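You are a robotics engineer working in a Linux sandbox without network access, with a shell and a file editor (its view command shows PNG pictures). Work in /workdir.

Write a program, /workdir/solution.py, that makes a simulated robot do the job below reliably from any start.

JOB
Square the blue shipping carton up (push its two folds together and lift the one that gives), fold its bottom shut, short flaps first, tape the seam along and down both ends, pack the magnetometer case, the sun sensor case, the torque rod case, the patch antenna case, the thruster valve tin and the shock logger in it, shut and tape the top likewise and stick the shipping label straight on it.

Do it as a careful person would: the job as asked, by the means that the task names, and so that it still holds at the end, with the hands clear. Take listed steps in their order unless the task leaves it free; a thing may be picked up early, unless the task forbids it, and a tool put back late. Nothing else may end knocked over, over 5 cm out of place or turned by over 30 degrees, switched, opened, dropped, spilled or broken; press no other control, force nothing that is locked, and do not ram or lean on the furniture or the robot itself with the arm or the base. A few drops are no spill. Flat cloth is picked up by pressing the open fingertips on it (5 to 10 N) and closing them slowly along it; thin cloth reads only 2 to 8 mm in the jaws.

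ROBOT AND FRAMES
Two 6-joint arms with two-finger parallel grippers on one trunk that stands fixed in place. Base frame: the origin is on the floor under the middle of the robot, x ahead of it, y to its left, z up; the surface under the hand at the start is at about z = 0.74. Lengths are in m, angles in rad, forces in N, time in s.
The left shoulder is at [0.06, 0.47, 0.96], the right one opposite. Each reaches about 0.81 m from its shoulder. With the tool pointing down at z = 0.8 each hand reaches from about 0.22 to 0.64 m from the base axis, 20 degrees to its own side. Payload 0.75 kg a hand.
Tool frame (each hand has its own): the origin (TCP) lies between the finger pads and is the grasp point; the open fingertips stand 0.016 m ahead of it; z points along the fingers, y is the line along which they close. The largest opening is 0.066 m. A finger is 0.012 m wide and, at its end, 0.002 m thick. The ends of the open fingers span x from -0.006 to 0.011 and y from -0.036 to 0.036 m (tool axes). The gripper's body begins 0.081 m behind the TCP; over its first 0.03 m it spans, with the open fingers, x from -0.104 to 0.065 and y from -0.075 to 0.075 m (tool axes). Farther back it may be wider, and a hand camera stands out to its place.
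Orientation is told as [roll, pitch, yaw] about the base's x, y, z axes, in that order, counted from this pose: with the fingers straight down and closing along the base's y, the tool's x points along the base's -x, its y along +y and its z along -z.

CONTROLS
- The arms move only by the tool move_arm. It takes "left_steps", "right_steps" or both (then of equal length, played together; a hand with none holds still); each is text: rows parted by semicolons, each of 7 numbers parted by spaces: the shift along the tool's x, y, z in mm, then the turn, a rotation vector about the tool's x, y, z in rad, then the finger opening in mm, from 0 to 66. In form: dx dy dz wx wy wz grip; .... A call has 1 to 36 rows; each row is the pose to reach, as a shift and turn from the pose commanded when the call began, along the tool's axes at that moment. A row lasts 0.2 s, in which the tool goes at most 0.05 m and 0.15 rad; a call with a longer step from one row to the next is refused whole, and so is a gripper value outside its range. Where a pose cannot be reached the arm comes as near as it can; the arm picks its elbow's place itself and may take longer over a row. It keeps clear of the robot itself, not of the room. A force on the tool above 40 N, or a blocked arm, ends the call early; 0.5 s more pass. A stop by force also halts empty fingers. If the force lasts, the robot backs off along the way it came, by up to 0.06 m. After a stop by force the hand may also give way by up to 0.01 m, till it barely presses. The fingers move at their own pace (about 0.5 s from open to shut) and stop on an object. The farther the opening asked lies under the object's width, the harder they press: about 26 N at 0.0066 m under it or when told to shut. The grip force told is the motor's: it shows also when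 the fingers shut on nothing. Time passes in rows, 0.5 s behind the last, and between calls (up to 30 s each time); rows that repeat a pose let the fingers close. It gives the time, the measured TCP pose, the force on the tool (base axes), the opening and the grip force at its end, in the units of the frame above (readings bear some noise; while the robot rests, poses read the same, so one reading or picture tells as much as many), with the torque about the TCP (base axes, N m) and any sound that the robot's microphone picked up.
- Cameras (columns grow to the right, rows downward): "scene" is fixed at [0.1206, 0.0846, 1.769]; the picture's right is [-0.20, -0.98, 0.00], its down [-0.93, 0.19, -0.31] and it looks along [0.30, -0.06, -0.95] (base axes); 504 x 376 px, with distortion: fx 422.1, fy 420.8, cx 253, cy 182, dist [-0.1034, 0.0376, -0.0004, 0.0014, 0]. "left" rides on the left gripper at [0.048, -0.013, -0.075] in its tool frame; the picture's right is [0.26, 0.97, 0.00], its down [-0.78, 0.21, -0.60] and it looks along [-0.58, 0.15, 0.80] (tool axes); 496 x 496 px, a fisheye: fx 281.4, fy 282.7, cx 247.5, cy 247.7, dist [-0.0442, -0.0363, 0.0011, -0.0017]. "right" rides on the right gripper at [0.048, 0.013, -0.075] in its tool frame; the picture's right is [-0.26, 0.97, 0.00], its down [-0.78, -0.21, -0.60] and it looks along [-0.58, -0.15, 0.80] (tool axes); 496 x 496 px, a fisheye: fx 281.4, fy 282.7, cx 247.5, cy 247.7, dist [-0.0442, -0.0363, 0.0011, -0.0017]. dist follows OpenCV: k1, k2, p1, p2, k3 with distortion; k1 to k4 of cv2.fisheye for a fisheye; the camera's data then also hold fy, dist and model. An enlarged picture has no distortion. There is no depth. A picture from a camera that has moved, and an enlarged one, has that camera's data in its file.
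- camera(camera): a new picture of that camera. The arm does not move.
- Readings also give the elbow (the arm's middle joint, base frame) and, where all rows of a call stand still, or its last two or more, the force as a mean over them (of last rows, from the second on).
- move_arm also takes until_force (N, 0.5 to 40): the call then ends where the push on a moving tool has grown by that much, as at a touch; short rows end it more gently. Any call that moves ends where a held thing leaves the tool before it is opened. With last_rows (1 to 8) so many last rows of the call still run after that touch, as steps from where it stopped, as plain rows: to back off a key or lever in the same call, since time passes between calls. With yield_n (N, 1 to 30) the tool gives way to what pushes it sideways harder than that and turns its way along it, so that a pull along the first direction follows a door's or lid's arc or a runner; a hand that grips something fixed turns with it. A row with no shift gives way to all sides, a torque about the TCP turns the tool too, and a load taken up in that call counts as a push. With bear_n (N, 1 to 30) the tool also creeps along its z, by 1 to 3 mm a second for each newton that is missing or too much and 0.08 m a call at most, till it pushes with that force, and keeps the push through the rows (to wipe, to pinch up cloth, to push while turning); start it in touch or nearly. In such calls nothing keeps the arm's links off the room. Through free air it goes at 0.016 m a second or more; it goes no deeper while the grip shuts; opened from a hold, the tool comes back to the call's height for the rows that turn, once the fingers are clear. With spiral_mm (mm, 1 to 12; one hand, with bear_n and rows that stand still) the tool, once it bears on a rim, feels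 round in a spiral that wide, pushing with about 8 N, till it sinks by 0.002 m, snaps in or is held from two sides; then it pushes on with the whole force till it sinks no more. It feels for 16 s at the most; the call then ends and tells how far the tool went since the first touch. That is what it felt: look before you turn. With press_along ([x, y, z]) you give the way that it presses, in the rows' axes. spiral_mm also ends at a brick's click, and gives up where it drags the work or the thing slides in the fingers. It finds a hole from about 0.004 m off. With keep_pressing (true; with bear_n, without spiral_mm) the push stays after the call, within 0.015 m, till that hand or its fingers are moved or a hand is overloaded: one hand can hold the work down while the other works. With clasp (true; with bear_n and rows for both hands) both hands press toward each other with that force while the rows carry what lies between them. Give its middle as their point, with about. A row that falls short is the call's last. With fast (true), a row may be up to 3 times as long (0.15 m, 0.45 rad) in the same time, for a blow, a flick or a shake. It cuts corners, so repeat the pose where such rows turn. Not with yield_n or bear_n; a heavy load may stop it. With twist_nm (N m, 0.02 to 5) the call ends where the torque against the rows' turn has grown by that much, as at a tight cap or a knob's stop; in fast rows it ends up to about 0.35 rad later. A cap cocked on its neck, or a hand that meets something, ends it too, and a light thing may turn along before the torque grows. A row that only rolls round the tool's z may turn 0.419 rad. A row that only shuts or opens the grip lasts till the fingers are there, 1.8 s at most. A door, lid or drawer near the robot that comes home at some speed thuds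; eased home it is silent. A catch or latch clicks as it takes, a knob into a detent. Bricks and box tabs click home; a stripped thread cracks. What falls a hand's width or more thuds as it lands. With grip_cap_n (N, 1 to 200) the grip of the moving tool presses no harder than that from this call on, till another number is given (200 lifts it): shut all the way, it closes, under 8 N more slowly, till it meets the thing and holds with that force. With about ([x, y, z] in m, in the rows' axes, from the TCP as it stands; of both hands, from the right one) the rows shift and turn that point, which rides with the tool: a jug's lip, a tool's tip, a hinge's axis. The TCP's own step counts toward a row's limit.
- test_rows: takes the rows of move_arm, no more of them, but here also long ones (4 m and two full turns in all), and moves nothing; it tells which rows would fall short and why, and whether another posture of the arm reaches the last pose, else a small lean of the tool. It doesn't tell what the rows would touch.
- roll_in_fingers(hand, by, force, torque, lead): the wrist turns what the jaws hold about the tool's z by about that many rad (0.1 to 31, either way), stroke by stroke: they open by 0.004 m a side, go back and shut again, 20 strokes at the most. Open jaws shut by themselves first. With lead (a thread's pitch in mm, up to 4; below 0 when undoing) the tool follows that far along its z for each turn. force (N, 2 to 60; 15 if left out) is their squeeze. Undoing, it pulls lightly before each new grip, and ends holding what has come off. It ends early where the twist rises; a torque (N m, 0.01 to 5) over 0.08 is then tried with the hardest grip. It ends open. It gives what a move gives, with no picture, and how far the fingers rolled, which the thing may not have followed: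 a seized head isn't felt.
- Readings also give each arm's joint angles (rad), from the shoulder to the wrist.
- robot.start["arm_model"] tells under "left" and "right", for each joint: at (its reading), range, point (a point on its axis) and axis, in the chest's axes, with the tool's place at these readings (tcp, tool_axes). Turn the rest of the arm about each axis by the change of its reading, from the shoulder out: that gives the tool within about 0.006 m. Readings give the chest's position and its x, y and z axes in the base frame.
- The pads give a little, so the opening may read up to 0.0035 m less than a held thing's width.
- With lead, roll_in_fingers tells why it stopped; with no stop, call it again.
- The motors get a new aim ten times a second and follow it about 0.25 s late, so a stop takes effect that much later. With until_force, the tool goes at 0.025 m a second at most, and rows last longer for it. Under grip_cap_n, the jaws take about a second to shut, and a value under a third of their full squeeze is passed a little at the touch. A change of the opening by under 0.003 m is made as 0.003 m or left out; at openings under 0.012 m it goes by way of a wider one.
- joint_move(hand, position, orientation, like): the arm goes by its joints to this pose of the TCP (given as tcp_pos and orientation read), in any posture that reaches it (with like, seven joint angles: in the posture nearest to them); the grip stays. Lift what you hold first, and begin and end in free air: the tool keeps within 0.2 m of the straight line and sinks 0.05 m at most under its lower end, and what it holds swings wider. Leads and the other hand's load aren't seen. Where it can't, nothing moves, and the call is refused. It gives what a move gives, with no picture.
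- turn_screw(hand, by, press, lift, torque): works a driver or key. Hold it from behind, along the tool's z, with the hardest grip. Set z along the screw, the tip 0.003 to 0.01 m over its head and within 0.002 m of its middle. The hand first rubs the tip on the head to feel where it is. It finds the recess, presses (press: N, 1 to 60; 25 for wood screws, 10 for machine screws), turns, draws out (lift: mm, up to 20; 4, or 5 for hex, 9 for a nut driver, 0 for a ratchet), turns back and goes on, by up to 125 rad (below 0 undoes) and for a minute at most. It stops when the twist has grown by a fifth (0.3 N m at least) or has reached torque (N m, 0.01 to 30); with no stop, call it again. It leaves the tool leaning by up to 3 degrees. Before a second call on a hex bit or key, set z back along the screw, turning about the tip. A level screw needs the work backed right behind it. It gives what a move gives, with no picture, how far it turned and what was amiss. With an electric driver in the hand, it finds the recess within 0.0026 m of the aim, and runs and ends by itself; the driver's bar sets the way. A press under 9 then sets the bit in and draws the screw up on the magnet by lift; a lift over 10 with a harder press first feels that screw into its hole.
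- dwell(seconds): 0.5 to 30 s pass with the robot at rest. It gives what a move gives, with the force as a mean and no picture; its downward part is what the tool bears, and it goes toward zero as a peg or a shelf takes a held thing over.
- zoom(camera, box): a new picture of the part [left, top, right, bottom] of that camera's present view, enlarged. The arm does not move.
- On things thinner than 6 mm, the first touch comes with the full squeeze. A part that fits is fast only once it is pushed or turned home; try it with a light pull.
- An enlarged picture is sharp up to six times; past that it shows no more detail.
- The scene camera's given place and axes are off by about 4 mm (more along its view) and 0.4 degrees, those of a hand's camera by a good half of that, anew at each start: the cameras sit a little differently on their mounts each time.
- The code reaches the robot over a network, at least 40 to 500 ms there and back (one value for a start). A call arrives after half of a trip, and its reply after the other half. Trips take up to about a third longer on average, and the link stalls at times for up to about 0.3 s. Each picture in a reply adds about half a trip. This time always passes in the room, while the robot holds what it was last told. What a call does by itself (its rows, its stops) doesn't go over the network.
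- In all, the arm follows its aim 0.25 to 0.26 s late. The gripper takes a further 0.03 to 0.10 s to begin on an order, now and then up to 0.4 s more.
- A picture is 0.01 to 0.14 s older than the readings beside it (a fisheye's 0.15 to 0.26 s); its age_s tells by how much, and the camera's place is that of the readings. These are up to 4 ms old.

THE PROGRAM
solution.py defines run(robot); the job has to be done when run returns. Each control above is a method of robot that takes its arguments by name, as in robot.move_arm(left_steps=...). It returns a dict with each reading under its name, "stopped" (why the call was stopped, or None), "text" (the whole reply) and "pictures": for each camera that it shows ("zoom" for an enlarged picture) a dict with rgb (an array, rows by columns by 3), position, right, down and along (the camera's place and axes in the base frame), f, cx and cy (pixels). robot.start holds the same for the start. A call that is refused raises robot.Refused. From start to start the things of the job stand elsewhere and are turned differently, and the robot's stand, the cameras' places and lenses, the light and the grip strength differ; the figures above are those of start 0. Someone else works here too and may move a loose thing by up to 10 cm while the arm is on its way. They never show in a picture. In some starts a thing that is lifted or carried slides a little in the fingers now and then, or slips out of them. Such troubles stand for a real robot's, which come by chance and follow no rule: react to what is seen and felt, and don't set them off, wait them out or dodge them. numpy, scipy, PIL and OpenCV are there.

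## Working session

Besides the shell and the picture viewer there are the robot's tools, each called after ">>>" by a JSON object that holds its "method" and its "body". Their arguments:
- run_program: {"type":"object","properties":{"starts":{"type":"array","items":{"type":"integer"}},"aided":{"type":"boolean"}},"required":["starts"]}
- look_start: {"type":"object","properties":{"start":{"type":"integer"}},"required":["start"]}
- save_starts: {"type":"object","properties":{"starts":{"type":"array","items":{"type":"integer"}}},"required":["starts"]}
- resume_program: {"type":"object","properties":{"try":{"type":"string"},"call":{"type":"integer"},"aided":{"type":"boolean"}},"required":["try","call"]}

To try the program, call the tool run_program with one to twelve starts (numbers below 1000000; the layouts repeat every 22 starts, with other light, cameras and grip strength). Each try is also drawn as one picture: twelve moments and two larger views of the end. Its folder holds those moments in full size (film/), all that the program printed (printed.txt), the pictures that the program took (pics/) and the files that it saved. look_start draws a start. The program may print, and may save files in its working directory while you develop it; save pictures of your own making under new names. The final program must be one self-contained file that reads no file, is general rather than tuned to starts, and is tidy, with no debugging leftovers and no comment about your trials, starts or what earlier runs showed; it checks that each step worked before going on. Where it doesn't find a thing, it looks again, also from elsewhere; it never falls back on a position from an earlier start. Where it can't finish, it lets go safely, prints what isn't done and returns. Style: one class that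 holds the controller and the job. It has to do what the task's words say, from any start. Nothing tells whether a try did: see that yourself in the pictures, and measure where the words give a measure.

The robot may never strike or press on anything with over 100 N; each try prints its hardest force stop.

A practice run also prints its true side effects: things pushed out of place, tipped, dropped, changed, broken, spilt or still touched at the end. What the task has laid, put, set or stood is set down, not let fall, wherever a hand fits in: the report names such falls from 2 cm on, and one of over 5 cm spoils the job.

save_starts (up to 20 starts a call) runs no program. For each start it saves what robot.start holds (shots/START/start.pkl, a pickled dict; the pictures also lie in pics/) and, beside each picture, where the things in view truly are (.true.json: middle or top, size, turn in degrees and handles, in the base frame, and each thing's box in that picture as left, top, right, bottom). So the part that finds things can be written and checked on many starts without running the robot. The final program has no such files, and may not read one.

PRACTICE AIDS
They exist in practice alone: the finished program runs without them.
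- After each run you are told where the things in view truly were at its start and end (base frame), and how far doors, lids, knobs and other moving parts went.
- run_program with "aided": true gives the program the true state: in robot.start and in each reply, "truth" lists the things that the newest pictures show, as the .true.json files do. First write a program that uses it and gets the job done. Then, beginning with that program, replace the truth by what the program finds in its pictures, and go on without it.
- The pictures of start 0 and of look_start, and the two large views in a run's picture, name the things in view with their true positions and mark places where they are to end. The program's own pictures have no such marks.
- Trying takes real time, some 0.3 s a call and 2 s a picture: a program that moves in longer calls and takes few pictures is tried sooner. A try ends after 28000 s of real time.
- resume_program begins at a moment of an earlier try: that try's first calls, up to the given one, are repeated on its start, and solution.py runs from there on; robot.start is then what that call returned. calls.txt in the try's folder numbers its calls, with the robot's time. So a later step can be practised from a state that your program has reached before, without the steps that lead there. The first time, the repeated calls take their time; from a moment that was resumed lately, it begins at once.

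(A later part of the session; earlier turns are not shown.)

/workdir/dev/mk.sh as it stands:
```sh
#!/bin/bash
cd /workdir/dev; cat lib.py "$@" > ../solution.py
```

```bash
cd /workdir; ls; ls src src/old dev; wc -l src/*.py; cat src/mk.sh; cat src/00_head.py
```

```text
dev
pics
runs
shots
solution.py
src
start0
dev:
cal1.py
cal2.py
cal3.py
cal4.py
cal5.py
cal6.py
dry.py
e1.py
e10.py
e11.py
e12.py
e13.py
e2.py
e3.py
e4.py
e5.py
e6.py
e7.py
e8.py
e9.py
fit1.py
fit2.py
fit3.py
flaps.py
last.sh
lay.py
lay2.py
layouts.pkl
lib.py
mk.sh
mont.py
off.py
vis.py

src:
00_head.py
05_shapes.py
10_sight.py
30_motion.py
40_seeing.py
50_square.py
dev.py
dry.py
mk.sh
old
y.py
y0.py
y1.py
y2.py

src/old:
x1.py
x10.py
x2.py
x3.py
x4.py
x5.py
x6.py
x7.py
x8.py
x9.py
xg.py
  203 src/00_head.py
  110 src/05_shapes.py
  184 src/10_sight.py
  227 src/30_motion.py
  230 src/40_seeing.py
  111 src/50_square.py
   72 src/dev.py
   39 src/dry.py
    5 src/y.py
   17 src/y0.py
   19 src/y1.py
   22 src/y2.py
 1239 total
#!/bin/bash
cd /workdir/src; cat [0-8][0-9]_*.py dev.py "$@" > ../solution.py
"""Square up, tape, pack and label a shipping carton with two arms.

Poses are 4 x 4 matrices in the base frame. A hand's pose is that of the point between its fingertips.
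"""
import itertools
import math

import cv2
import numpy as np
from scipy.sparse.csgraph import dijkstra
from scipy.spatial.distance import cdist
from scipy.spatial.transform import Rotation

LEFT, RIGHT = HANDS = ("left", "right")
OTHER = {LEFT: RIGHT, RIGHT: LEFT}
UP = np.array([0.0, 0.0, 1.0])
TABLE = 0.74
rad = math.radians


class Failed(Exception):
    """A step of the job could not be done."""


# ---------------------------------------------------------------- geometry

def vec(*values):
    return np.array(values, float)


def unit(v):
    return np.asarray(v, float) / np.linalg.norm(v, axis=-1, keepdims=True)


def heading(angle):
    return vec(math.cos(angle), math.sin(angle), 0)


def azimuth(v):
    return math.atan2(v[1], v[0])


def wrap(angle, period=2 * math.pi):
    return (angle + period / 2) % period - period / 2


def rot(rotvec):
    return cv2.Rodrigues(np.asarray(rotvec, float))[0]


def rotvec(R):
    return Rotation.from_matrix(R).as_rotvec()


def pose(p=(0, 0, 0), R=None):
    T = np.eye(4)
    T[:3, 3] = p
    if R is not None:
        T[:3, :3] = R
    return T


def facing(p, z, x=None, y=None):
    """The pose at p with this z axis and with its x or y axis as near as can be to the one given."""
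    z = unit(z)
    x = unit(np.cross(y if x is None else np.cross(z, x), z))
    return pose(p, np.column_stack([x, np.cross(z, x), z]))


def upright(p, yaw):
    return pose(p, rot(UP * yaw))


def apply(T, points):
    return np.asarray(points, float) @ T[:3, :3].T + T[:3, 3]


def inverse(T):
    return pose(-T[:3, :3].T @ T[:3, 3], T[:3, :3].T)


def shifted(T, by):
    return pose(by) @ T


def backed(T, by):
    """The hand pose drawn back along its fingers."""
    return T @ pose((0, 0, -by))


def turned(T, by, about):
    R = rot(by)
    return pose(about - R @ about, R) @ T


def blend(A, B, t):
    return pose(A[:3, 3] + (B[:3, 3] - A[:3, 3]) * t, A[:3, :3] @ rot(rotvec(A[:3, :3].T @ B[:3, :3]) * t))


def pointing(p, toward, tilt, **axis):
    """A hand at p whose fingers point down, but tilted by so many degrees toward a level direction."""
    return facing(p, toward * math.sin(rad(tilt)) - UP * math.cos(rad(tilt)), **axis)


def apart(A, B):
    """Distance and angle between two poses."""
    return np.linalg.norm(B[:3, 3] - A[:3, 3]), np.linalg.norm(rotvec(A[:3, :3].T @ B[:3, :3]))


# ---------------------------------------------------------------- the arms
# Joints: azimuth, shoulder, elbow, forearm roll, wrist bend, tool roll; right-handed on both arms.

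SHOULDER = {LEFT: vec(0.06, 0.47, 0.96), RIGHT: vec(0.06, -0.47, 0.96)}
JOINT_SIGN = {LEFT: vec(-1, 1, 1, -1, 1, -1), RIGHT: np.ones(6)}
JOINT_LOW = vec(-3.054, -1.815, 0.035, -3.054, -1.833, -3.054)
JOINT_HIGH = vec(3.054, 1.222, 3.107, 3.054, 2.199, 3.054)
PARK = {LEFT: vec(1, -0.75, 2.2, 0, 1.55, 0), RIGHT: vec(-1, -0.75, 2.2, 0, 1.55, 0)}
SWING = vec(0.5, 0.5, 0.4, 0.2, 0.2, 0.15)  # about how far each joint moves the hand, in m a rad
UPPER_ARM, FOREARM, HAND, TIP = vec(0.06, 0, 0.3), 0.3, 0.2157, 0.016
FINGERS_DOWN = np.diag([-1.0, 1.0, -1.0])
OPEN = 0.066
COMPLIANCE = vec(0.0062, 0.005, 0.0045, 0.011, 0.008, 0.05)  # rad a N m
NO_LOAD = (0, (0, 0, 0))


def chain(hand, q):
    """The fingertip pose, and a point on and the axis of each joint."""
    R, frames = np.eye(3), []
    for angle, axis in zip(q, np.eye(3)[[2, 1, 1, 2, 1, 2]]):
        R = R @ rot(axis * angle)
        frames.append((R, R @ axis))
    elbow = SHOULDER[hand] + frames[1][0] @ UPPER_ARM
    wrist = elbow + frames[2][0][:, 2] * FOREARM
    points = np.array([SHOULDER[hand], SHOULDER[hand], elbow, wrist, wrist, wrist])
    return pose(wrist + R[:, 2] * HAND, R), points, np.array([axis for _, axis in frames])


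def forward(hand, q):
    return chain(hand, q)[0]


def joint_room(q):
    return min((q - JOINT_LOW).min(), (JOINT_HIGH - q).min())


def spare_reach(hand, T):
    return np.linalg.norm(UPPER_ARM) + FOREARM - math.dist(backed(T, HAND)[:3, 3], SHOULDER[hand])


def postures(hand, T):
    """The two sets of joint angles that give a fingertip pose, or none if it is too far or too near."""
    w = backed(T, HAND)[:3, 3] - SHOULDER[hand]
    d, upper, crank = np.linalg.norm(w), np.linalg.norm(UPPER_ARM), math.atan2(UPPER_ARM[0], UPPER_ARM[2])
    if not 0.1 < d < upper + FOREARM - 0.003:
        return []
    shoulder = math.atan2(math.hypot(w[0], w[1]), w[2]) - crank
    shoulder -= math.acos((upper ** 2 + d ** 2 - FOREARM ** 2) / (2 * upper * d))
    elbow = math.pi + crank - math.acos((upper ** 2 + FOREARM ** 2 - d ** 2) / (2 * upper * FOREARM))
    M = (rot(UP * azimuth(w)) @ rot((0, shoulder + elbow, 0))).T @ T[:3, :3]
    q = vec(azimuth(w), shoulder, elbow, math.atan2(M[1, 2], M[0, 2]), math.acos(np.clip(M[2, 2], -1, 1)),
            math.atan2(M[2, 1], -M[2, 0]))
    return sorted([q, wrap(q * vec(1, 1, 1, 1, -1, 1) + vec(0, 0, 0, math.pi, 0, math.pi))], key=lambda q: abs(q[3]))


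def solve(hand, T, near=None):
    """Joint angles within their limits for a fingertip pose, nearest to the ones given, or None."""
    if near is None:
        return next((q for q in postures(hand, T) if joint_room(q) > 0.12), None)
    q = min((near + wrap(q - near) for q in postures(hand, T)), key=lambda q: np.abs(q - near).sum(), default=None)
    return q if q is not None and joint_room(q) > 0.03 else None


def rehearse(hand, poses, gap=None, start=None):
    """How easily an arm follows poses, from 0 (not at all) to 1, and the joint angles to begin with.

    What counts is the least of its room in the joints, its spare reach, the bend of its wrist and its gap to things.
    """
    best = 0, None
    for q in postures(hand, poses[0]) if start is None else [start]:
        first, ease = q, 1 - 0.01 * np.abs(q[3::2]).sum()
        for T in poses:
            q = solve(hand, T, q)
            if q is None:
                break
            ease = min(ease, joint_room(q) / 0.3, spare_reach(hand, T) / 0.04, abs(q[4]) / 0.3, gap(q) / 0.02 if gap else 1)
            if ease <= best[0]:
                break
        else:
            best = ease, first
    return best


def drag(hand, q, side, load):
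    """How far each motor's aim has to lead its joint to bear the arm's weight and a load, and to beat friction."""
    T, points, axes = chain(hand, q)
    masses = (((points[1] + points[2]) / 2, 1.2, 2), ((points[2] + points[3]) / 2, 0.9, 3), (points[3], 0.5, 4),
              (apply(T, (-0.01, 0, 0.08 - HAND)), 0.9, 6))
    weight = sum((np.cross(at - points, -9.81 * mass * UP) * axes).sum(1) * (np.arange(6) < borne_by)
                 for at, mass, borne_by in masses)
    carried = (np.cross(apply(T, load[1]) - points, -9.81 * load[0] * UP) * axes).sum(1)
    friction = vec(2.7, 10 + 0.85 * abs(weight[1]) + 2.5 * abs(carried[1]), 9.6, 3.2, 4.8, 3.6)
    return (friction * side - vec(0, 2.3, 1.4, 11, 6, 0) * weight) / 1000 - vec(0, 0.0049, 0.0105, 0, 0, 0) * carried
```

```bash
cd /workdir; cat src/05_shapes.py src/10_sight.py
```

```text
# ---------------------------------------------------------------- shapes
# The robot is a set of balls (x, y, z, radius). A thing is a set of boxes, each its middle and three half edges.

CORNERS = np.array([(x, y, z) for x in (-1, 1) for y in (-1, 1) for z in (-1, 1)])
EDGES = np.array([(a, b) for a in range(8) for b in range(a) if a ^ b in (1, 2, 4)])


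def beads(*capsules):
    """Balls strung closely along capsules that are given as (from, to, radius)."""
    return np.array([[*p, r] for a, b, r in capsules
                     for p in np.linspace(a, b, 1 + math.ceil(math.dist(a, b) / max(r, 0.012)))])


def box(middle, size):
    return np.array([[middle, *np.diag(size) / 2]], float)


def placed(T, boxes):
    return np.concatenate([apply(T, boxes[:, :1]), boxes[:, 1:] @ T[:3, :3].T], axis=1)


def drum(middle, radius, height, sides=24):
    slat = box((0, 0, 0), (2 * radius * math.cos(math.pi / sides / 2), 2 * math.pi * radius / sides, height))
    return np.vstack([placed(upright(middle, 2 * math.pi * k / sides), slat) for k in range(sides // 2)])


def corners(boxes):
    return boxes[:, :1] + CORNERS @ boxes[:, 1:]


def balls_round(boxes, radius=0.012):
    """Balls along the edges of boxes."""
    return beads(*[(a, b, radius) for a, b in corners(boxes)[:, EDGES].reshape(-1, 2, 3)]) * (1, 1, 1, 0.3)


def clearance(balls, boxes):
    half = np.linalg.norm(boxes[:, 1:], axis=2)
    axes = boxes[:, 1:] / half[..., None]
    local = (balls[:, :3] @ axes.reshape(-1, 3).T).reshape(len(balls), -1, 3) - (axes * boxes[:, :1]).sum(2)
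    return (np.linalg.norm(np.maximum(np.abs(local) - half, 0), axis=2) - balls[:, 3:]).min()


FINGER = beads(((0.002, 0.001, -0.006), (-0.018, 0.01, -0.05), 0.007),
               ((0.002, 0.001, -0.006), (0.01, 0.01, -0.05), 0.007),
               ((-0.018, 0.01, -0.05), (-0.028, 0.018, -0.085), 0.012),
               ((0.01, 0.01, -0.05), (0.012, 0.018, -0.085), 0.012))
PALM = beads(((-0.022, -0.06, -0.112), (-0.022, 0.06, -0.112), 0.015),
             ((0.01, -0.06, -0.112), (0.01, 0.06, -0.112), 0.015),
             ((-0.004, 0, -0.135), (0, 0, -0.2), 0.04),
             ((-0.04, 0, -0.145), (-0.086, 0, -0.13), 0.03),
             ((0.03, 0, -0.115), (0.05, 0, -0.098), 0.016))


def finger_balls(opening):
    finger = FINGER + (0, opening / 2, 0, 0)
    return np.vstack([finger, finger * (1, -1, 1, 1)])


def arm_balls(hand, q, opening, *held):
    """The fingers, the rest of the gripper, what it holds, and the arm."""
    T, (shoulder, _, elbow, wrist, _, _), _ = chain(hand, q)
    near = np.vstack([finger_balls(opening), PALM, *held])
    links = np.vstack([np.linspace(shoulder, elbow, 7), np.linspace(elbow, wrist, 9)])
    return np.vstack([np.c_[apply(T, near[:, :3]), near[:, 3]], np.c_[links, [0.06] * 8 + [0.04] * 8]])


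# The carton's frame lies in its middle, x along its length and z toward the flaps that are worked on.
# Its sides are counted from the long one at -y, anticlockwise. Flaps are at 0 when straight and at 90 degrees when shut.
CARD, LENGTH, WIDTH, FLAP = 0.0035, 0.24, 0.17, 0.0855
HINGE, SLOT = (0.0505, 0.047), (0.0024, 0.004)
SQUARE = rad(90)


def carton_boxes(shear, upper, lower):
    side = WIDTH * heading(shear)
    nooks = np.array([vec(x * LENGTH, 0, 0) + y * side for x, y in ((-1, -1), (1, -1), (1, 1), (-1, 1))]) / 2
    boxes = []
    for i, (a, b) in enumerate(zip(nooks, np.roll(nooks, -1, 0))):
        along = unit(b - a)
        out = vec(along[1], -along[0], 0)
        middle = (a + b + out * CARD) / 2
        boxes.append([middle, (b - a) / 2 + along * 0.001, UP * HINGE[i % 2], out * CARD / 2])
        for z, angle in ((UP, upper[i]), (-UP, lower)):
            flap = (z * math.cos(angle) - out * math.sin(angle)) * FLAP / 2
            boxes.append([middle + z * HINGE[i % 2] + flap, (b - a) / 2 - along * SLOT[i % 2], flap,
                          (out * math.cos(angle) + z * math.sin(angle)) * CARD / 2])
    return np.array(boxes)


CARTON, GUN, LABEL = "carton", "tape gun", "shipping label"
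ITEMS = {"magnetometer case": (0.075, 0.05, 0.028), "sun sensor case": (0.07, 0.045, 0.026),
         "torque rod case": (0.1, 0.028, 0.028), "patch antenna case": (0.055, 0.052, 0.022),
         "thruster valve tin": (0.048, 0.048, 0.032), "shock logger": (0.06, 0.036, 0.02)}
MAGNETOMETER, SUN_SENSOR, ROD, ANTENNA, TIN, LOGGER = ITEMS
ROLLER = vec(0.141, -0.049, 0)
SHAPES = {name: box((0, 0, 0), size) for name, size in ITEMS.items()}
SHAPES[TIN] = drum((0, 0, 0), ITEMS[TIN][0] / 2, ITEMS[TIN][2])
SHAPES[LABEL] = box((0, 0, 0), (0.114, 0.076, 0.0004))
SHAPES[GUN] = np.vstack([box((-0.0866, -0.017, 0.001), (0.13, 0.0185, 0.03)), drum((0.037, 0.01, 0), 0.053, 0.0535),
                         drum(ROLLER, 0.0115, 0.0565, 8),
                         placed(upright((0.092, 0.016, 0), rad(-61)), box((0, 0, 0), (0.078, 0.001, 0.053))),
                         placed(upright((0.13, -0.029, 0), rad(-29)), box((0, 0, 0), (0.045, 0.001, 0.053)))])
OUTLINES = {**SHAPES, **{name: box((0, 0, 0), np.subtract(size, 0.0016)) for name, size in ITEMS.items()},
            TIN: drum((0, 0, ITEMS[TIN][2] / 2 - 0.0005), ITEMS[TIN][0] / 2, 0.001)}
HEIGHTS = {GUN: 0.029, LABEL: 0.075, **{name: size[2] / 2 for name, size in ITEMS.items()}}
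FEEDER = box((0.028, 0, -0.039), (0.125, 0.125, 0.074))
PLATFORM = box((-0.12, 0, 0.533), (0.6, 1.4, 0.6))
WORKTOP = ((0.2, -0.72), (0.85, 0.72))


# ---------------------------------------------------------------- pictures
# A view is an enlarged picture, which has no distortion: rgb, the camera's pose, its focal length and its centre.

def camera_pose(picture):
    return pose(picture["position"], np.column_stack([picture[axis] for axis in ("right", "down", "along")]))


def project(view, points):
    p = apply(inverse(view["pose"]), points)
    return view["centre"] + view["f"] * p[..., :2] / np.maximum(p[..., 2:], 0.004)


def on_level(view, pixels, z):
    rays = np.c_[(np.reshape(pixels, (-1, 2)) - view["centre"]) / view["f"], np.ones(np.size(pixels) // 2)]
    rays, eye = rays @ view["pose"][:3, :3].T, view["pose"][:3, 3]
    return eye + rays * (z - eye[2]) / rays[:, 2:]


def lens_pixels(lens, p):
    """Where points, given in a camera's own axes, lie in its plain picture."""
    off = np.linalg.norm(p[:, :2], axis=1, keepdims=True) + 1e-9
    r = np.minimum(np.arctan2(off, p[:, 2:]), 1.1)
    if lens.get("model") != "fisheye":
        r = np.tan(r)
    k1, k2 = lens.get("dist", (0, 0))[:2]
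    return vec(lens["cx"], lens["cy"]) + lens["f"] * p[:, :2] / off * r * (1 + k1 * r ** 2 + k2 * r ** 4)


def sample(image, pixels):
    at = np.asarray(pixels, np.float32).reshape(-1, pixels.shape[-2], 2)
    values = cv2.remap(image, at, None, cv2.INTER_LINEAR, borderMode=cv2.BORDER_REPLICATE)
    return values.reshape(pixels.shape[:-1] + image.shape[2:])


def filled(shape, outlines):
    mask = np.zeros(shape, np.uint8)
    for outline in np.clip(outlines, -8000, 8000):
        cv2.fillConvexPoly(mask, cv2.convexHull(np.round(outline * 8).astype(np.int32)), 255, shift=3)
    return mask


def silhouette(view, boxes):
    points = corners(boxes)
    ahead = (apply(inverse(view["pose"]), points)[..., 2] > 0.01).sum(1) >= 4
    return filled(view["rgb"].shape[:2], project(view, points[ahead]))


def rim(view, boxes, count=140):
    """Points on the outline of boxes: their edges, their shares along these, and the outward normals in the picture."""
    mask = silhouette(view, boxes)
    contours = cv2.findContours(mask, cv2.RETR_LIST, cv2.CHAIN_APPROX_NONE)[0]
    pixels = np.vstack([c[:, 0] for c in contours] + [np.zeros((2, 2))])
    pixels = pixels[::1 + len(pixels) // count]
    ends = corners(boxes)[:, EDGES].reshape(-1, 2, 3)
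    a, b = project(view, ends).transpose(1, 0, 2)
    share = np.clip(((pixels[:, None] - a) * (b - a)).sum(2) / (((b - a) ** 2).sum(1) + 1e-9), 0, 1)
    miss = np.linalg.norm(a + share[..., None] * (b - a) - pixels[:, None], axis=2)
    edge = miss.argmin(1)
    share = share[np.arange(len(edge)), edge]
    normal = unit((b - a)[edge, ::-1] * (1, -1) + 1e-9)
    across = sample(mask, pixels[:, None] + normal[:, None] * vec(-5, -2.5, 2.5, 5)[:, None]) > 127
    good = (across[:, :2] != across[:, 2:][:, ::-1]).all(1) & (across[:, 0] == across[:, 1]) & (miss.min(1) < 1.5)
    near, far = np.maximum(apply(inverse(view["pose"]), ends[edge])[..., 2].T, 0.004)
    share = share * near / (share * near + (1 - share) * far)
    return edge[good], share[good, None], (normal * np.where(across[:, :1], 1, -1))[good]


def rim_points(boxes, edge, share):
    ends = corners(boxes)[:, EDGES].reshape(-1, 2, 3)[edge]
    return ends[:, 0] * (1 - share) + ends[:, 1] * share


def find_edges(view, likeness, pixels, normals, reach):
    """How far along its normal each pixel is from where the likeness ends (or nan), and whether that place is in sight."""
    step = np.maximum(reach / 10, 1)
    t = np.arange(-14, 15)
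    at = pixels[:, None] + normals[:, None] * (step[:, None] * t)[..., None]
    like, colour = sample(likeness, at), sample(view["rgb"].astype(np.float32), at)
    hidden = (sample(view["hidden"], at) > 0) | (at < 1).any(2) | (at > np.subtract(likeness.shape[::-1], 2)).any(2)
    k, rows = np.arange(4, len(t) - 4), np.arange(len(pixels))
    blind = hidden[:, k - 3] | hidden[:, k] | hidden[:, k + 3]
    drop = np.where(blind, 0, sum(like[:, k - j] - like[:, k + j] for j in (1, 2, 3)) / 3)
    best = (drop - 0.25 * np.abs(t[k]) * (step / reach)[:, None]).argmax(1)
    strip = colour[rows[:, None], k[best, None] + np.arange(-4, 5)]
    inner, outer = strip[:, :2].mean(1, keepdims=True), strip[:, -2:].mean(1, keepdims=True)
    cover = ((strip[:, 2:7] - outer) * (inner - outer)).sum(2) / (((inner - outer) ** 2).sum(2) + 1)
    offset = (t[k[best]] - 2.5 + np.clip(cover, 0, 1).sum(1)) * step
    return np.where(drop[rows, best] > 0.4, offset, np.nan), ~blind[:, len(k) // 2]


HUES = {CARTON: (210, 25), GUN: (15, 30), MAGNETOMETER: (137, 30), SUN_SENSOR: (48, 12), ROD: (260, 25), LOGGER: (23, 13)}


def likeness(name, view):
    """How much each pixel looks like a thing, from 0 to 1. Colours are taken relative to the light table."""
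    image = cv2.GaussianBlur(view["rgb"].astype(np.float32), (0, 0), 0.7)
    plain = image[np.ptp(image, axis=2) < 0.25 * image.max(2)]
    if len(plain) > 1000:
        image = image * 160 / np.percentile(plain, 75, axis=0).astype(np.float32)
    hue, saturation, value = cv2.split(cv2.cvtColor(image / 160, cv2.COLOR_RGB2HSV))
    if name == TIN:
        return np.clip((0.75 - value) / 0.22, 0, 1) * np.clip((0.25 - saturation) / 0.1, 0, 1) * (value > 0.28)
    if name == LABEL:
        return np.clip((image.min(2) / 160 - 0.4) / 0.45, 0, 1)
    saturation *= value / (value + 0.08)
    vivid, dark = np.clip((saturation - 0.15) / 0.2, 0, 1), np.clip((0.55 - value) / 0.25, 0, 1)
    own = dark * (value < 0.3) * (1 - vivid)
    if name != ANTENNA:
        own = vivid * np.clip((HUES[name][1] - np.abs(wrap(hue - HUES[name][0], 360))) / 5, 0, 1)
    if name in ITEMS:
        band = 2 + int(0.005 * view["f"] / (view["pose"][2, 3] - TABLE))
        return np.maximum(vivid, dark) * (cv2.dilate(cv2.blur(own, (2, 2)), None, iterations=band) > 0.3)
    return np.maximum(own, dark * (1 - vivid)) if name == GUN else own


def around(point, reach):
    return np.array([point[:2] - reach, point[:2] + reach])


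def level_grid(low, high, cell, z):
    x, y = np.meshgrid(*[np.arange(a, b, cell) for a, b in zip(low, high)])
    return np.stack([x, y, np.full_like(x, z)], axis=2)


def likely_places(view, like, boxes, middle, area, turns):
    """The best few (score, x, y, turn) in an area at which the outline of boxes, turned about a middle, would match a view."""
    size = np.linalg.norm(corners(boxes) - middle, axis=2).max()
    cell = max(0.0015, size / 60)
    half = int(1.6 * size / cell) + 5
    grid = level_grid(area[0] - half * cell, area[1] + half * cell, cell, middle[2])
    pixels = project(view, grid)
    level = sample(like, pixels) * (sample(view["hidden"], pixels) == 0)
    ray = grid.mean((0, 1)) - view["pose"][:3, 3]
    scores = []
    for turn in turns:
        points = (corners(boxes) - middle) @ rot(UP * turn).T
        mask = filled((2 * half + 1,) * 2, (points - points[..., 2:] * ray / ray[2])[..., :2] / cell + half) // 255
        inner, outer = mask - cv2.erode(mask, None, iterations=3), cv2.dilate(mask, None, iterations=4) - mask
        scores.append(cv2.filter2D(level, -1, inner / inner.sum() - outer / outer.sum())[half:-half, half:-half])
    best, places = np.max(scores, axis=0), []
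    while len(places) < 3 and best.max() > 0.12:
        row, column = np.unravel_index(best.argmax(), best.shape)
        turn = turns[np.argmax([score[row, column] for score in scores])]
        places.append((best[row, column], *grid[row + half, column + half, :2], turn))
        cv2.circle(best, (int(column), int(row)), half // 2, 0, -1)
    return places


def table_edge(view):
    """The x of the table's near edge: the last place, going away from the robot, where the level grows much lighter."""
    grid = level_grid((0.12, -0.45), (0.4, 0.45), 0.002, TABLE)
    light = sample(view["rgb"].max(2).astype(np.float32), project(view, grid))
    rise = np.median(light[:, 5:] - light[:, :-5], axis=0) / np.median(light[:, -20:])
    return grid[0, 2 + np.flatnonzero(rise >= min(0.1, rise.max()))[-1], 0]


def board_foot(view, others):
    """The pose of the foot of the board with the instructions: the nearest long dark line behind the things."""
    grid = level_grid((0.5, -0.55), (0.95, 0.55), 0.002, TABLE)
    pixels = project(view, grid)
    lines = cv2.morphologyEx(sample(view["rgb"].max(2), pixels), cv2.MORPH_BLACKHAT, np.ones((1, 7), np.uint8))
    lines = np.minimum(lines, 12) * (cv2.dilate(sample(silhouette(view, others), pixels), None, iterations=4) == 0)
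    turns, scores = np.radians(np.arange(-30, 31)), []
    for turn in turns:
        line = filled((201, 201), [100 + np.outer((-95, 95), heading(turn + SQUARE)[:2])])
        scores.append(cv2.filter2D(lines.astype(np.float32), -1, line / line.sum(), borderType=cv2.BORDER_CONSTANT))
    turn, row, column = np.unravel_index(np.argmax(scores), np.shape(scores))
    column = np.flatnonzero(scores[turn][row] > 0.6 * np.max(scores))[0]
    return upright(grid[row, column], turns[turn])


# What is estimated on the way: each arm's zero points and the play in its joints, each camera's shift and turn on
# its mount, each thing's shift and turn from where it was taken to be, and the carton's shear and upper flaps.
SCENE, FOLDS = "scene", "folds"
SPREADS = {FOLDS: np.ones(5), ("mount", SCENE): vec(0.003, 0.003, 0.006, 0.005, 0.005, 0.005),
           **{("mount", hand): vec(0.0015, 0.0015, 0.0015, 0.003, 0.003, 0.003) for hand in HANDS},
           **{("zero", hand): vec(0.015, 0.012, 0.012, 0.045, 0.04, 0.04) for hand in HANDS},
           **{("play", hand): vec(0.003, 0.003, 0.003, 0.005, 0.005, 0.005) for hand in HANDS},
           **{name: np.ones(6) for name in (CARTON, *SHAPES)}}
PART = {key: slice(end - len(spread), end)
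        for (key, spread), end in zip(SPREADS.items(), np.cumsum([len(s) for s in SPREADS.values()]))}
EXACT = 1e-4
```

```bash
cd /workdir; cat src/30_motion.py
```

```text
class Packer:
    """The controller and the job."""

    def __init__(self, robot):
        self.robot = robot
        self.reading = robot.start
        self.state = np.zeros(sum(len(spread) for spread in SPREADS.values()))
        self.doubt = np.diag(np.concatenate(list(SPREADS.values())) ** 2)
        self.base, self.lower_flaps = {}, 0
        self.fixtures = {"platform": PLATFORM, "table": box((0.7, 0, TABLE - 0.1), (1.1, 2.4, 0.2))}
        self.held = {hand: [] for hand in HANDS}
        self.grip = {hand: OPEN for hand in HANDS}
        self.load = {hand: NO_LOAD for hand in HANDS}
        self.sent, self.joints, self.side = {}, {}, {}
        self.lenses = robot.start["pictures"]
        self.mounts = {hand: inverse(self.read_pose(hand)) @ camera_pose(self.lenses[hand]) for hand in HANDS}
        self.random = np.random.default_rng(0)
        for hand in HANDS:
            self.hold_still(hand)

    # ------------------------------------------------------------ moving

    def call(self, control, **arguments):
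        reply = getattr(self.robot, control)(**arguments)
        if "left_tcp_pos" in reply:
            self.reading = reply
        return reply

    def read_pose(self, hand):
        R = Rotation.from_euler("xyz", self.reading[hand + "_orientation"]).as_matrix() @ FINGERS_DOWN
        return backed(pose(self.reading[hand + "_tcp_pos"], R), -TIP)

    def read_joints(self, hand):
        q = np.delete(self.reading[hand + "_joint angles"], 2) * JOINT_SIGN[hand]
        exact = solve(hand, self.read_pose(hand), q)
        return q if exact is None else exact

    def hold_still(self, hand):
        """Command the hand to stay where it is, so that the pose that further rows start from is known."""
        q = self.joints[hand] = self.read_joints(hand)
        self.side[hand] = np.zeros(6)
        self.sent[hand] = forward(hand, q + drag(hand, q, self.side[hand], self.load[hand]))
        T = backed(self.sent[hand], TIP)
        self.call("joint_move", hand=hand, position=T[:3, 3].tolist(), like=np.insert(q * JOINT_SIGN[hand], 2, 0).tolist(),
                  orientation=Rotation.from_matrix(T[:3, :3] @ FINGERS_DOWN).as_euler("xyz").tolist())

    def offsets(self, hand):
        return self.state[PART["zero", hand]] + self.state[PART["play", hand]]

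    def at(self, hand):
        """Where the hand truly is."""
        return forward(hand, self.read_joints(hand) + self.offsets(hand))

    def aim(self, hand):
        """Where the hand was last told to be."""
        return forward(hand, self.joints[hand] + self.offsets(hand))

    def lag(self, hand):
        """How far something holds the fingertips off their aim."""
        return self.at(hand)[:3, 3] - self.aim(hand)[:3, 3]

    def gap(self, hand):
        return self.reading[hand + "_finger_gap"]

    def send(self, rows, **options):
        """Play rows of (joint angles, opening) for one hand or both. Tells whether they ran to their end."""
        aims = {}
        for hand in rows:
            aims[hand] = [(self.sent[hand], self.grip[hand])]
            for q, opening in rows[hand]:
                self.side[hand] = np.clip(self.side[hand] + (q - self.joints[hand]) / 0.0015, -1, 1)
                self.joints[hand], self.grip[hand] = q, opening
                aims[hand].append((forward(hand, q + drag(hand, q, self.side[hand], self.load[hand])), opening))
        fine = {hand: [] for hand in rows}
        for i in range(len(aims[hand]) - 1):
            steps = [apart(backed(a[i][0], TIP), backed(a[i + 1][0], TIP)) for a in aims.values()]
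            parts = 1 + int((np.array(steps) / (0.048, 0.145)).max())
            for hand, a in aims.items():
                fine[hand] += [(blend(a[i][0], a[i + 1][0], (k + 1) / parts), a[i + 1][1]) for k in range(parts)]
        for first in range(0, len(fine[hand]), 36):
            text = {}
            for hand in rows:
                origin, lines = inverse(backed(self.sent[hand], TIP)), []
                for T, opening in fine[hand][first:first + 36]:
                    step = origin @ backed(T, TIP)
                    numbers = [*step[:3, 3] * 1000, *rotvec(step[:3, :3]), min(opening, OPEN) * 1000]
                    lines.append(" ".join(f"{n:.5f}" for n in numbers))
                    self.sent[hand] = T
                text[hand + "_steps"] = "; ".join(lines)
            if self.call("move_arm", **text, **options)["stopped"]:
                for hand in rows:
                    self.hold_still(hand)
                return False
        return True

    def move(self, paths, speed=0.15, rest=0, **options):
        """Lead one hand or both through key poses, each a pose or a pair of pose and opening."""
        keys = {}
        for hand, path in paths.items():
            keys[hand] = [(self.aim(hand), self.grip[hand])]
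            for key in path if isinstance(path, list) else [path]:
                keys[hand].append(key if isinstance(key, tuple) else (key, keys[hand][-1][1]))
        rows = {hand: [(self.joints[hand], None)] for hand in paths}
        for i in range(len(keys[hand]) - 1):
            steps = [apart(k[i][0], k[i + 1][0]) for k in keys.values()]
            parts = 1 + int((np.array(steps) / (0.2 * speed, min(0.125, 1.2 * speed))).max())
            for hand, k in keys.items():
                for part in range(parts):
                    T = blend(k[i][0], k[i + 1][0], (part + 1) / parts)
                    q = solve(hand, T, rows[hand][-1][0] + self.offsets(hand))
                    if q is None:
                        raise Failed(f"the {hand} hand can't reach {np.round(T[:3, 3], 2)}")
                    rows[hand].append((q - self.offsets(hand), k[i + 1][1]))
        return self.send({hand: r[1:] + r[-1:] * rest for hand, r in rows.items()}, **options)

    def pressing(self, hand, T, force):
        """The aim that makes the soft arm push with a force while its fingertips are at a pose."""
        q = solve(hand, T, self.posture(hand))
        if q is None:
            return T
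        _, points, axes = chain(hand, q)
        return forward(hand, q + COMPLIANCE * (np.cross(T[:3, 3] - points, force) * axes).sum(1))

    def set_grip(self, openings, **options):
        return self.send({hand: [(self.joints[hand], g)] * 3 for hand, g in openings.items()}, **options)

    # ------------------------------------------------------------ finding a way

    def surroundings(self, *but):
        """The boxes of all that is known to stand about, save the things named."""
        return np.vstack([boxes for name, boxes in self.fixtures.items() if name not in but]
                         + [self.boxes(name) for name in self.base if name not in but])

    def posture(self, hand):
        return self.joints[hand] + self.offsets(hand)

    def room(self, hand, *but, opening=None):
        """A function that tells how far the arm, at some joint angles, keeps from all but the things or the arm named."""
        boxes, other = self.surroundings(*but), OTHER[hand]
        other = arm_balls(other, PARK[other] if other in but else self.posture(other), self.grip[other], *self.held[other])

        def gap(q):
            balls = arm_balls(hand, q, self.grip[hand] if opening is None else opening, *self.held[hand])
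            return min(clearance(balls, boxes), (cdist(balls[:, :3], other[:, :3]) - balls[:, 3:] - other[:, 3]).min())
        return gap

    def way(self, hand, goal, opening):
        """The shortest clear way to some joint angles that is found among postures round its two ends."""
        start, gap = self.posture(hand), self.room(hand, opening=opening)
        ends = [(forward(hand, q), q, gap(q)) for q in (start, goal)]

        def clear(q):
            T = forward(hand, q)
            needed = min(0.035, *[own - 0.004 + 0.2 * np.dot(apart(T, end), (1, 0.1)) for end, _, own in ends])
            return joint_room(q) > 0.03 and gap(q) > needed

        def stops():
            for end, q, _ in ends:
                for by in (0.06, 0.12, 0.2):
                    for T in (backed(end, by), shifted(end, UP * by), shifted(backed(end, by), UP * by)):
                        yield solve(hand, T, q)
            for _ in range(60):
                q = start + (goal - start) * self.random.random()
                q[:3] += (PARK[hand] - q)[:3] * self.random.random(3) ** 2
                yield q + self.random.normal(0, 0.2, 6)

        nodes, checked, more = [start, goal], {}, stops()
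        while True:
            cost = cdist(np.multiply(nodes, SWING), np.multiply(nodes, SWING)) + 0.05
            for pair, good in checked.items():
                cost[pair] *= good
            before, route = dijkstra(cost, indices=0, return_predecessors=True)[1], [1]
            while route[0] > 0:
                route.insert(0, before[route[0]])
            if route[0] < 0:
                fresh = [q for q in more if q is not None and clear(q)]
                if not fresh:
                    return None
                nodes += fresh
                continue
            for pair in zip(route, route[1:]):
                if pair not in checked:
                    checked[pair] = all(map(clear, np.linspace(*[nodes[i] for i in pair], 3 + int(cost[pair] / 0.02))))
                if not checked[pair]:
                    break
            else:
                return [nodes[i] for i in route]

    def travel(self, hand, goal, opening=None, near=None, speed=0.2):
        """Take the hand through free air to a pose or to joint angles."""
        q = goal if np.ndim(goal) == 1 else solve(hand, goal, near)
        opening = self.grip[hand] if opening is None else opening
        way = q is not None and self.way(hand, q, opening)
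        if not way:
            raise Failed(f"there is no clear way for the {hand} hand")
        self.forget(("play", hand))
        rows = []
        for a, b in zip(way, way[1:]):
            poses = [forward(hand, q) for q in np.linspace(a, b, 9)]
            parts = 1 + int(8 * (np.array(list(map(apart, poses, poses[1:]))) / (0.2 * speed, 0.65 * speed)).max())
            rows += [(q - self.offsets(hand), opening) for q in np.linspace(a, b, parts + 1)[1:]]
        if not self.send({hand: rows}):
            raise Failed(f"the {hand} hand was stopped on its way")

    def park(self, *hands):
        for hand in hands:
            if np.abs(self.joints[hand] - PARK[hand]).max() > 0.2:
                self.travel(hand, PARK[hand])

    def easiest(self, what, choices, paths, *but, opening=None):
        """Of several choices the one whose paths, given for each hand, are easiest; the earlier of equal ones.

        Gives that choice and, for each hand, the joint angles to begin with.
        """
        gaps = {hand: self.room(hand, *HANDS, *but, opening=opening) for hand in HANDS}
        best = 0, None, None
        for choice in choices:
            tried = {hand: rehearse(hand, poses, gaps[hand]) for hand, poses in paths(choice).items()}
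            ease = min(ease for ease, _ in tried.values())
            if ease > best[0] * 1.05:
                best = ease, choice, {hand: q for hand, (_, q) in tried.items()}
            if ease > 0.9:
                break
        if not best[0]:
            raise Failed(f"there is no room to {what}")
        return best[1:]
```

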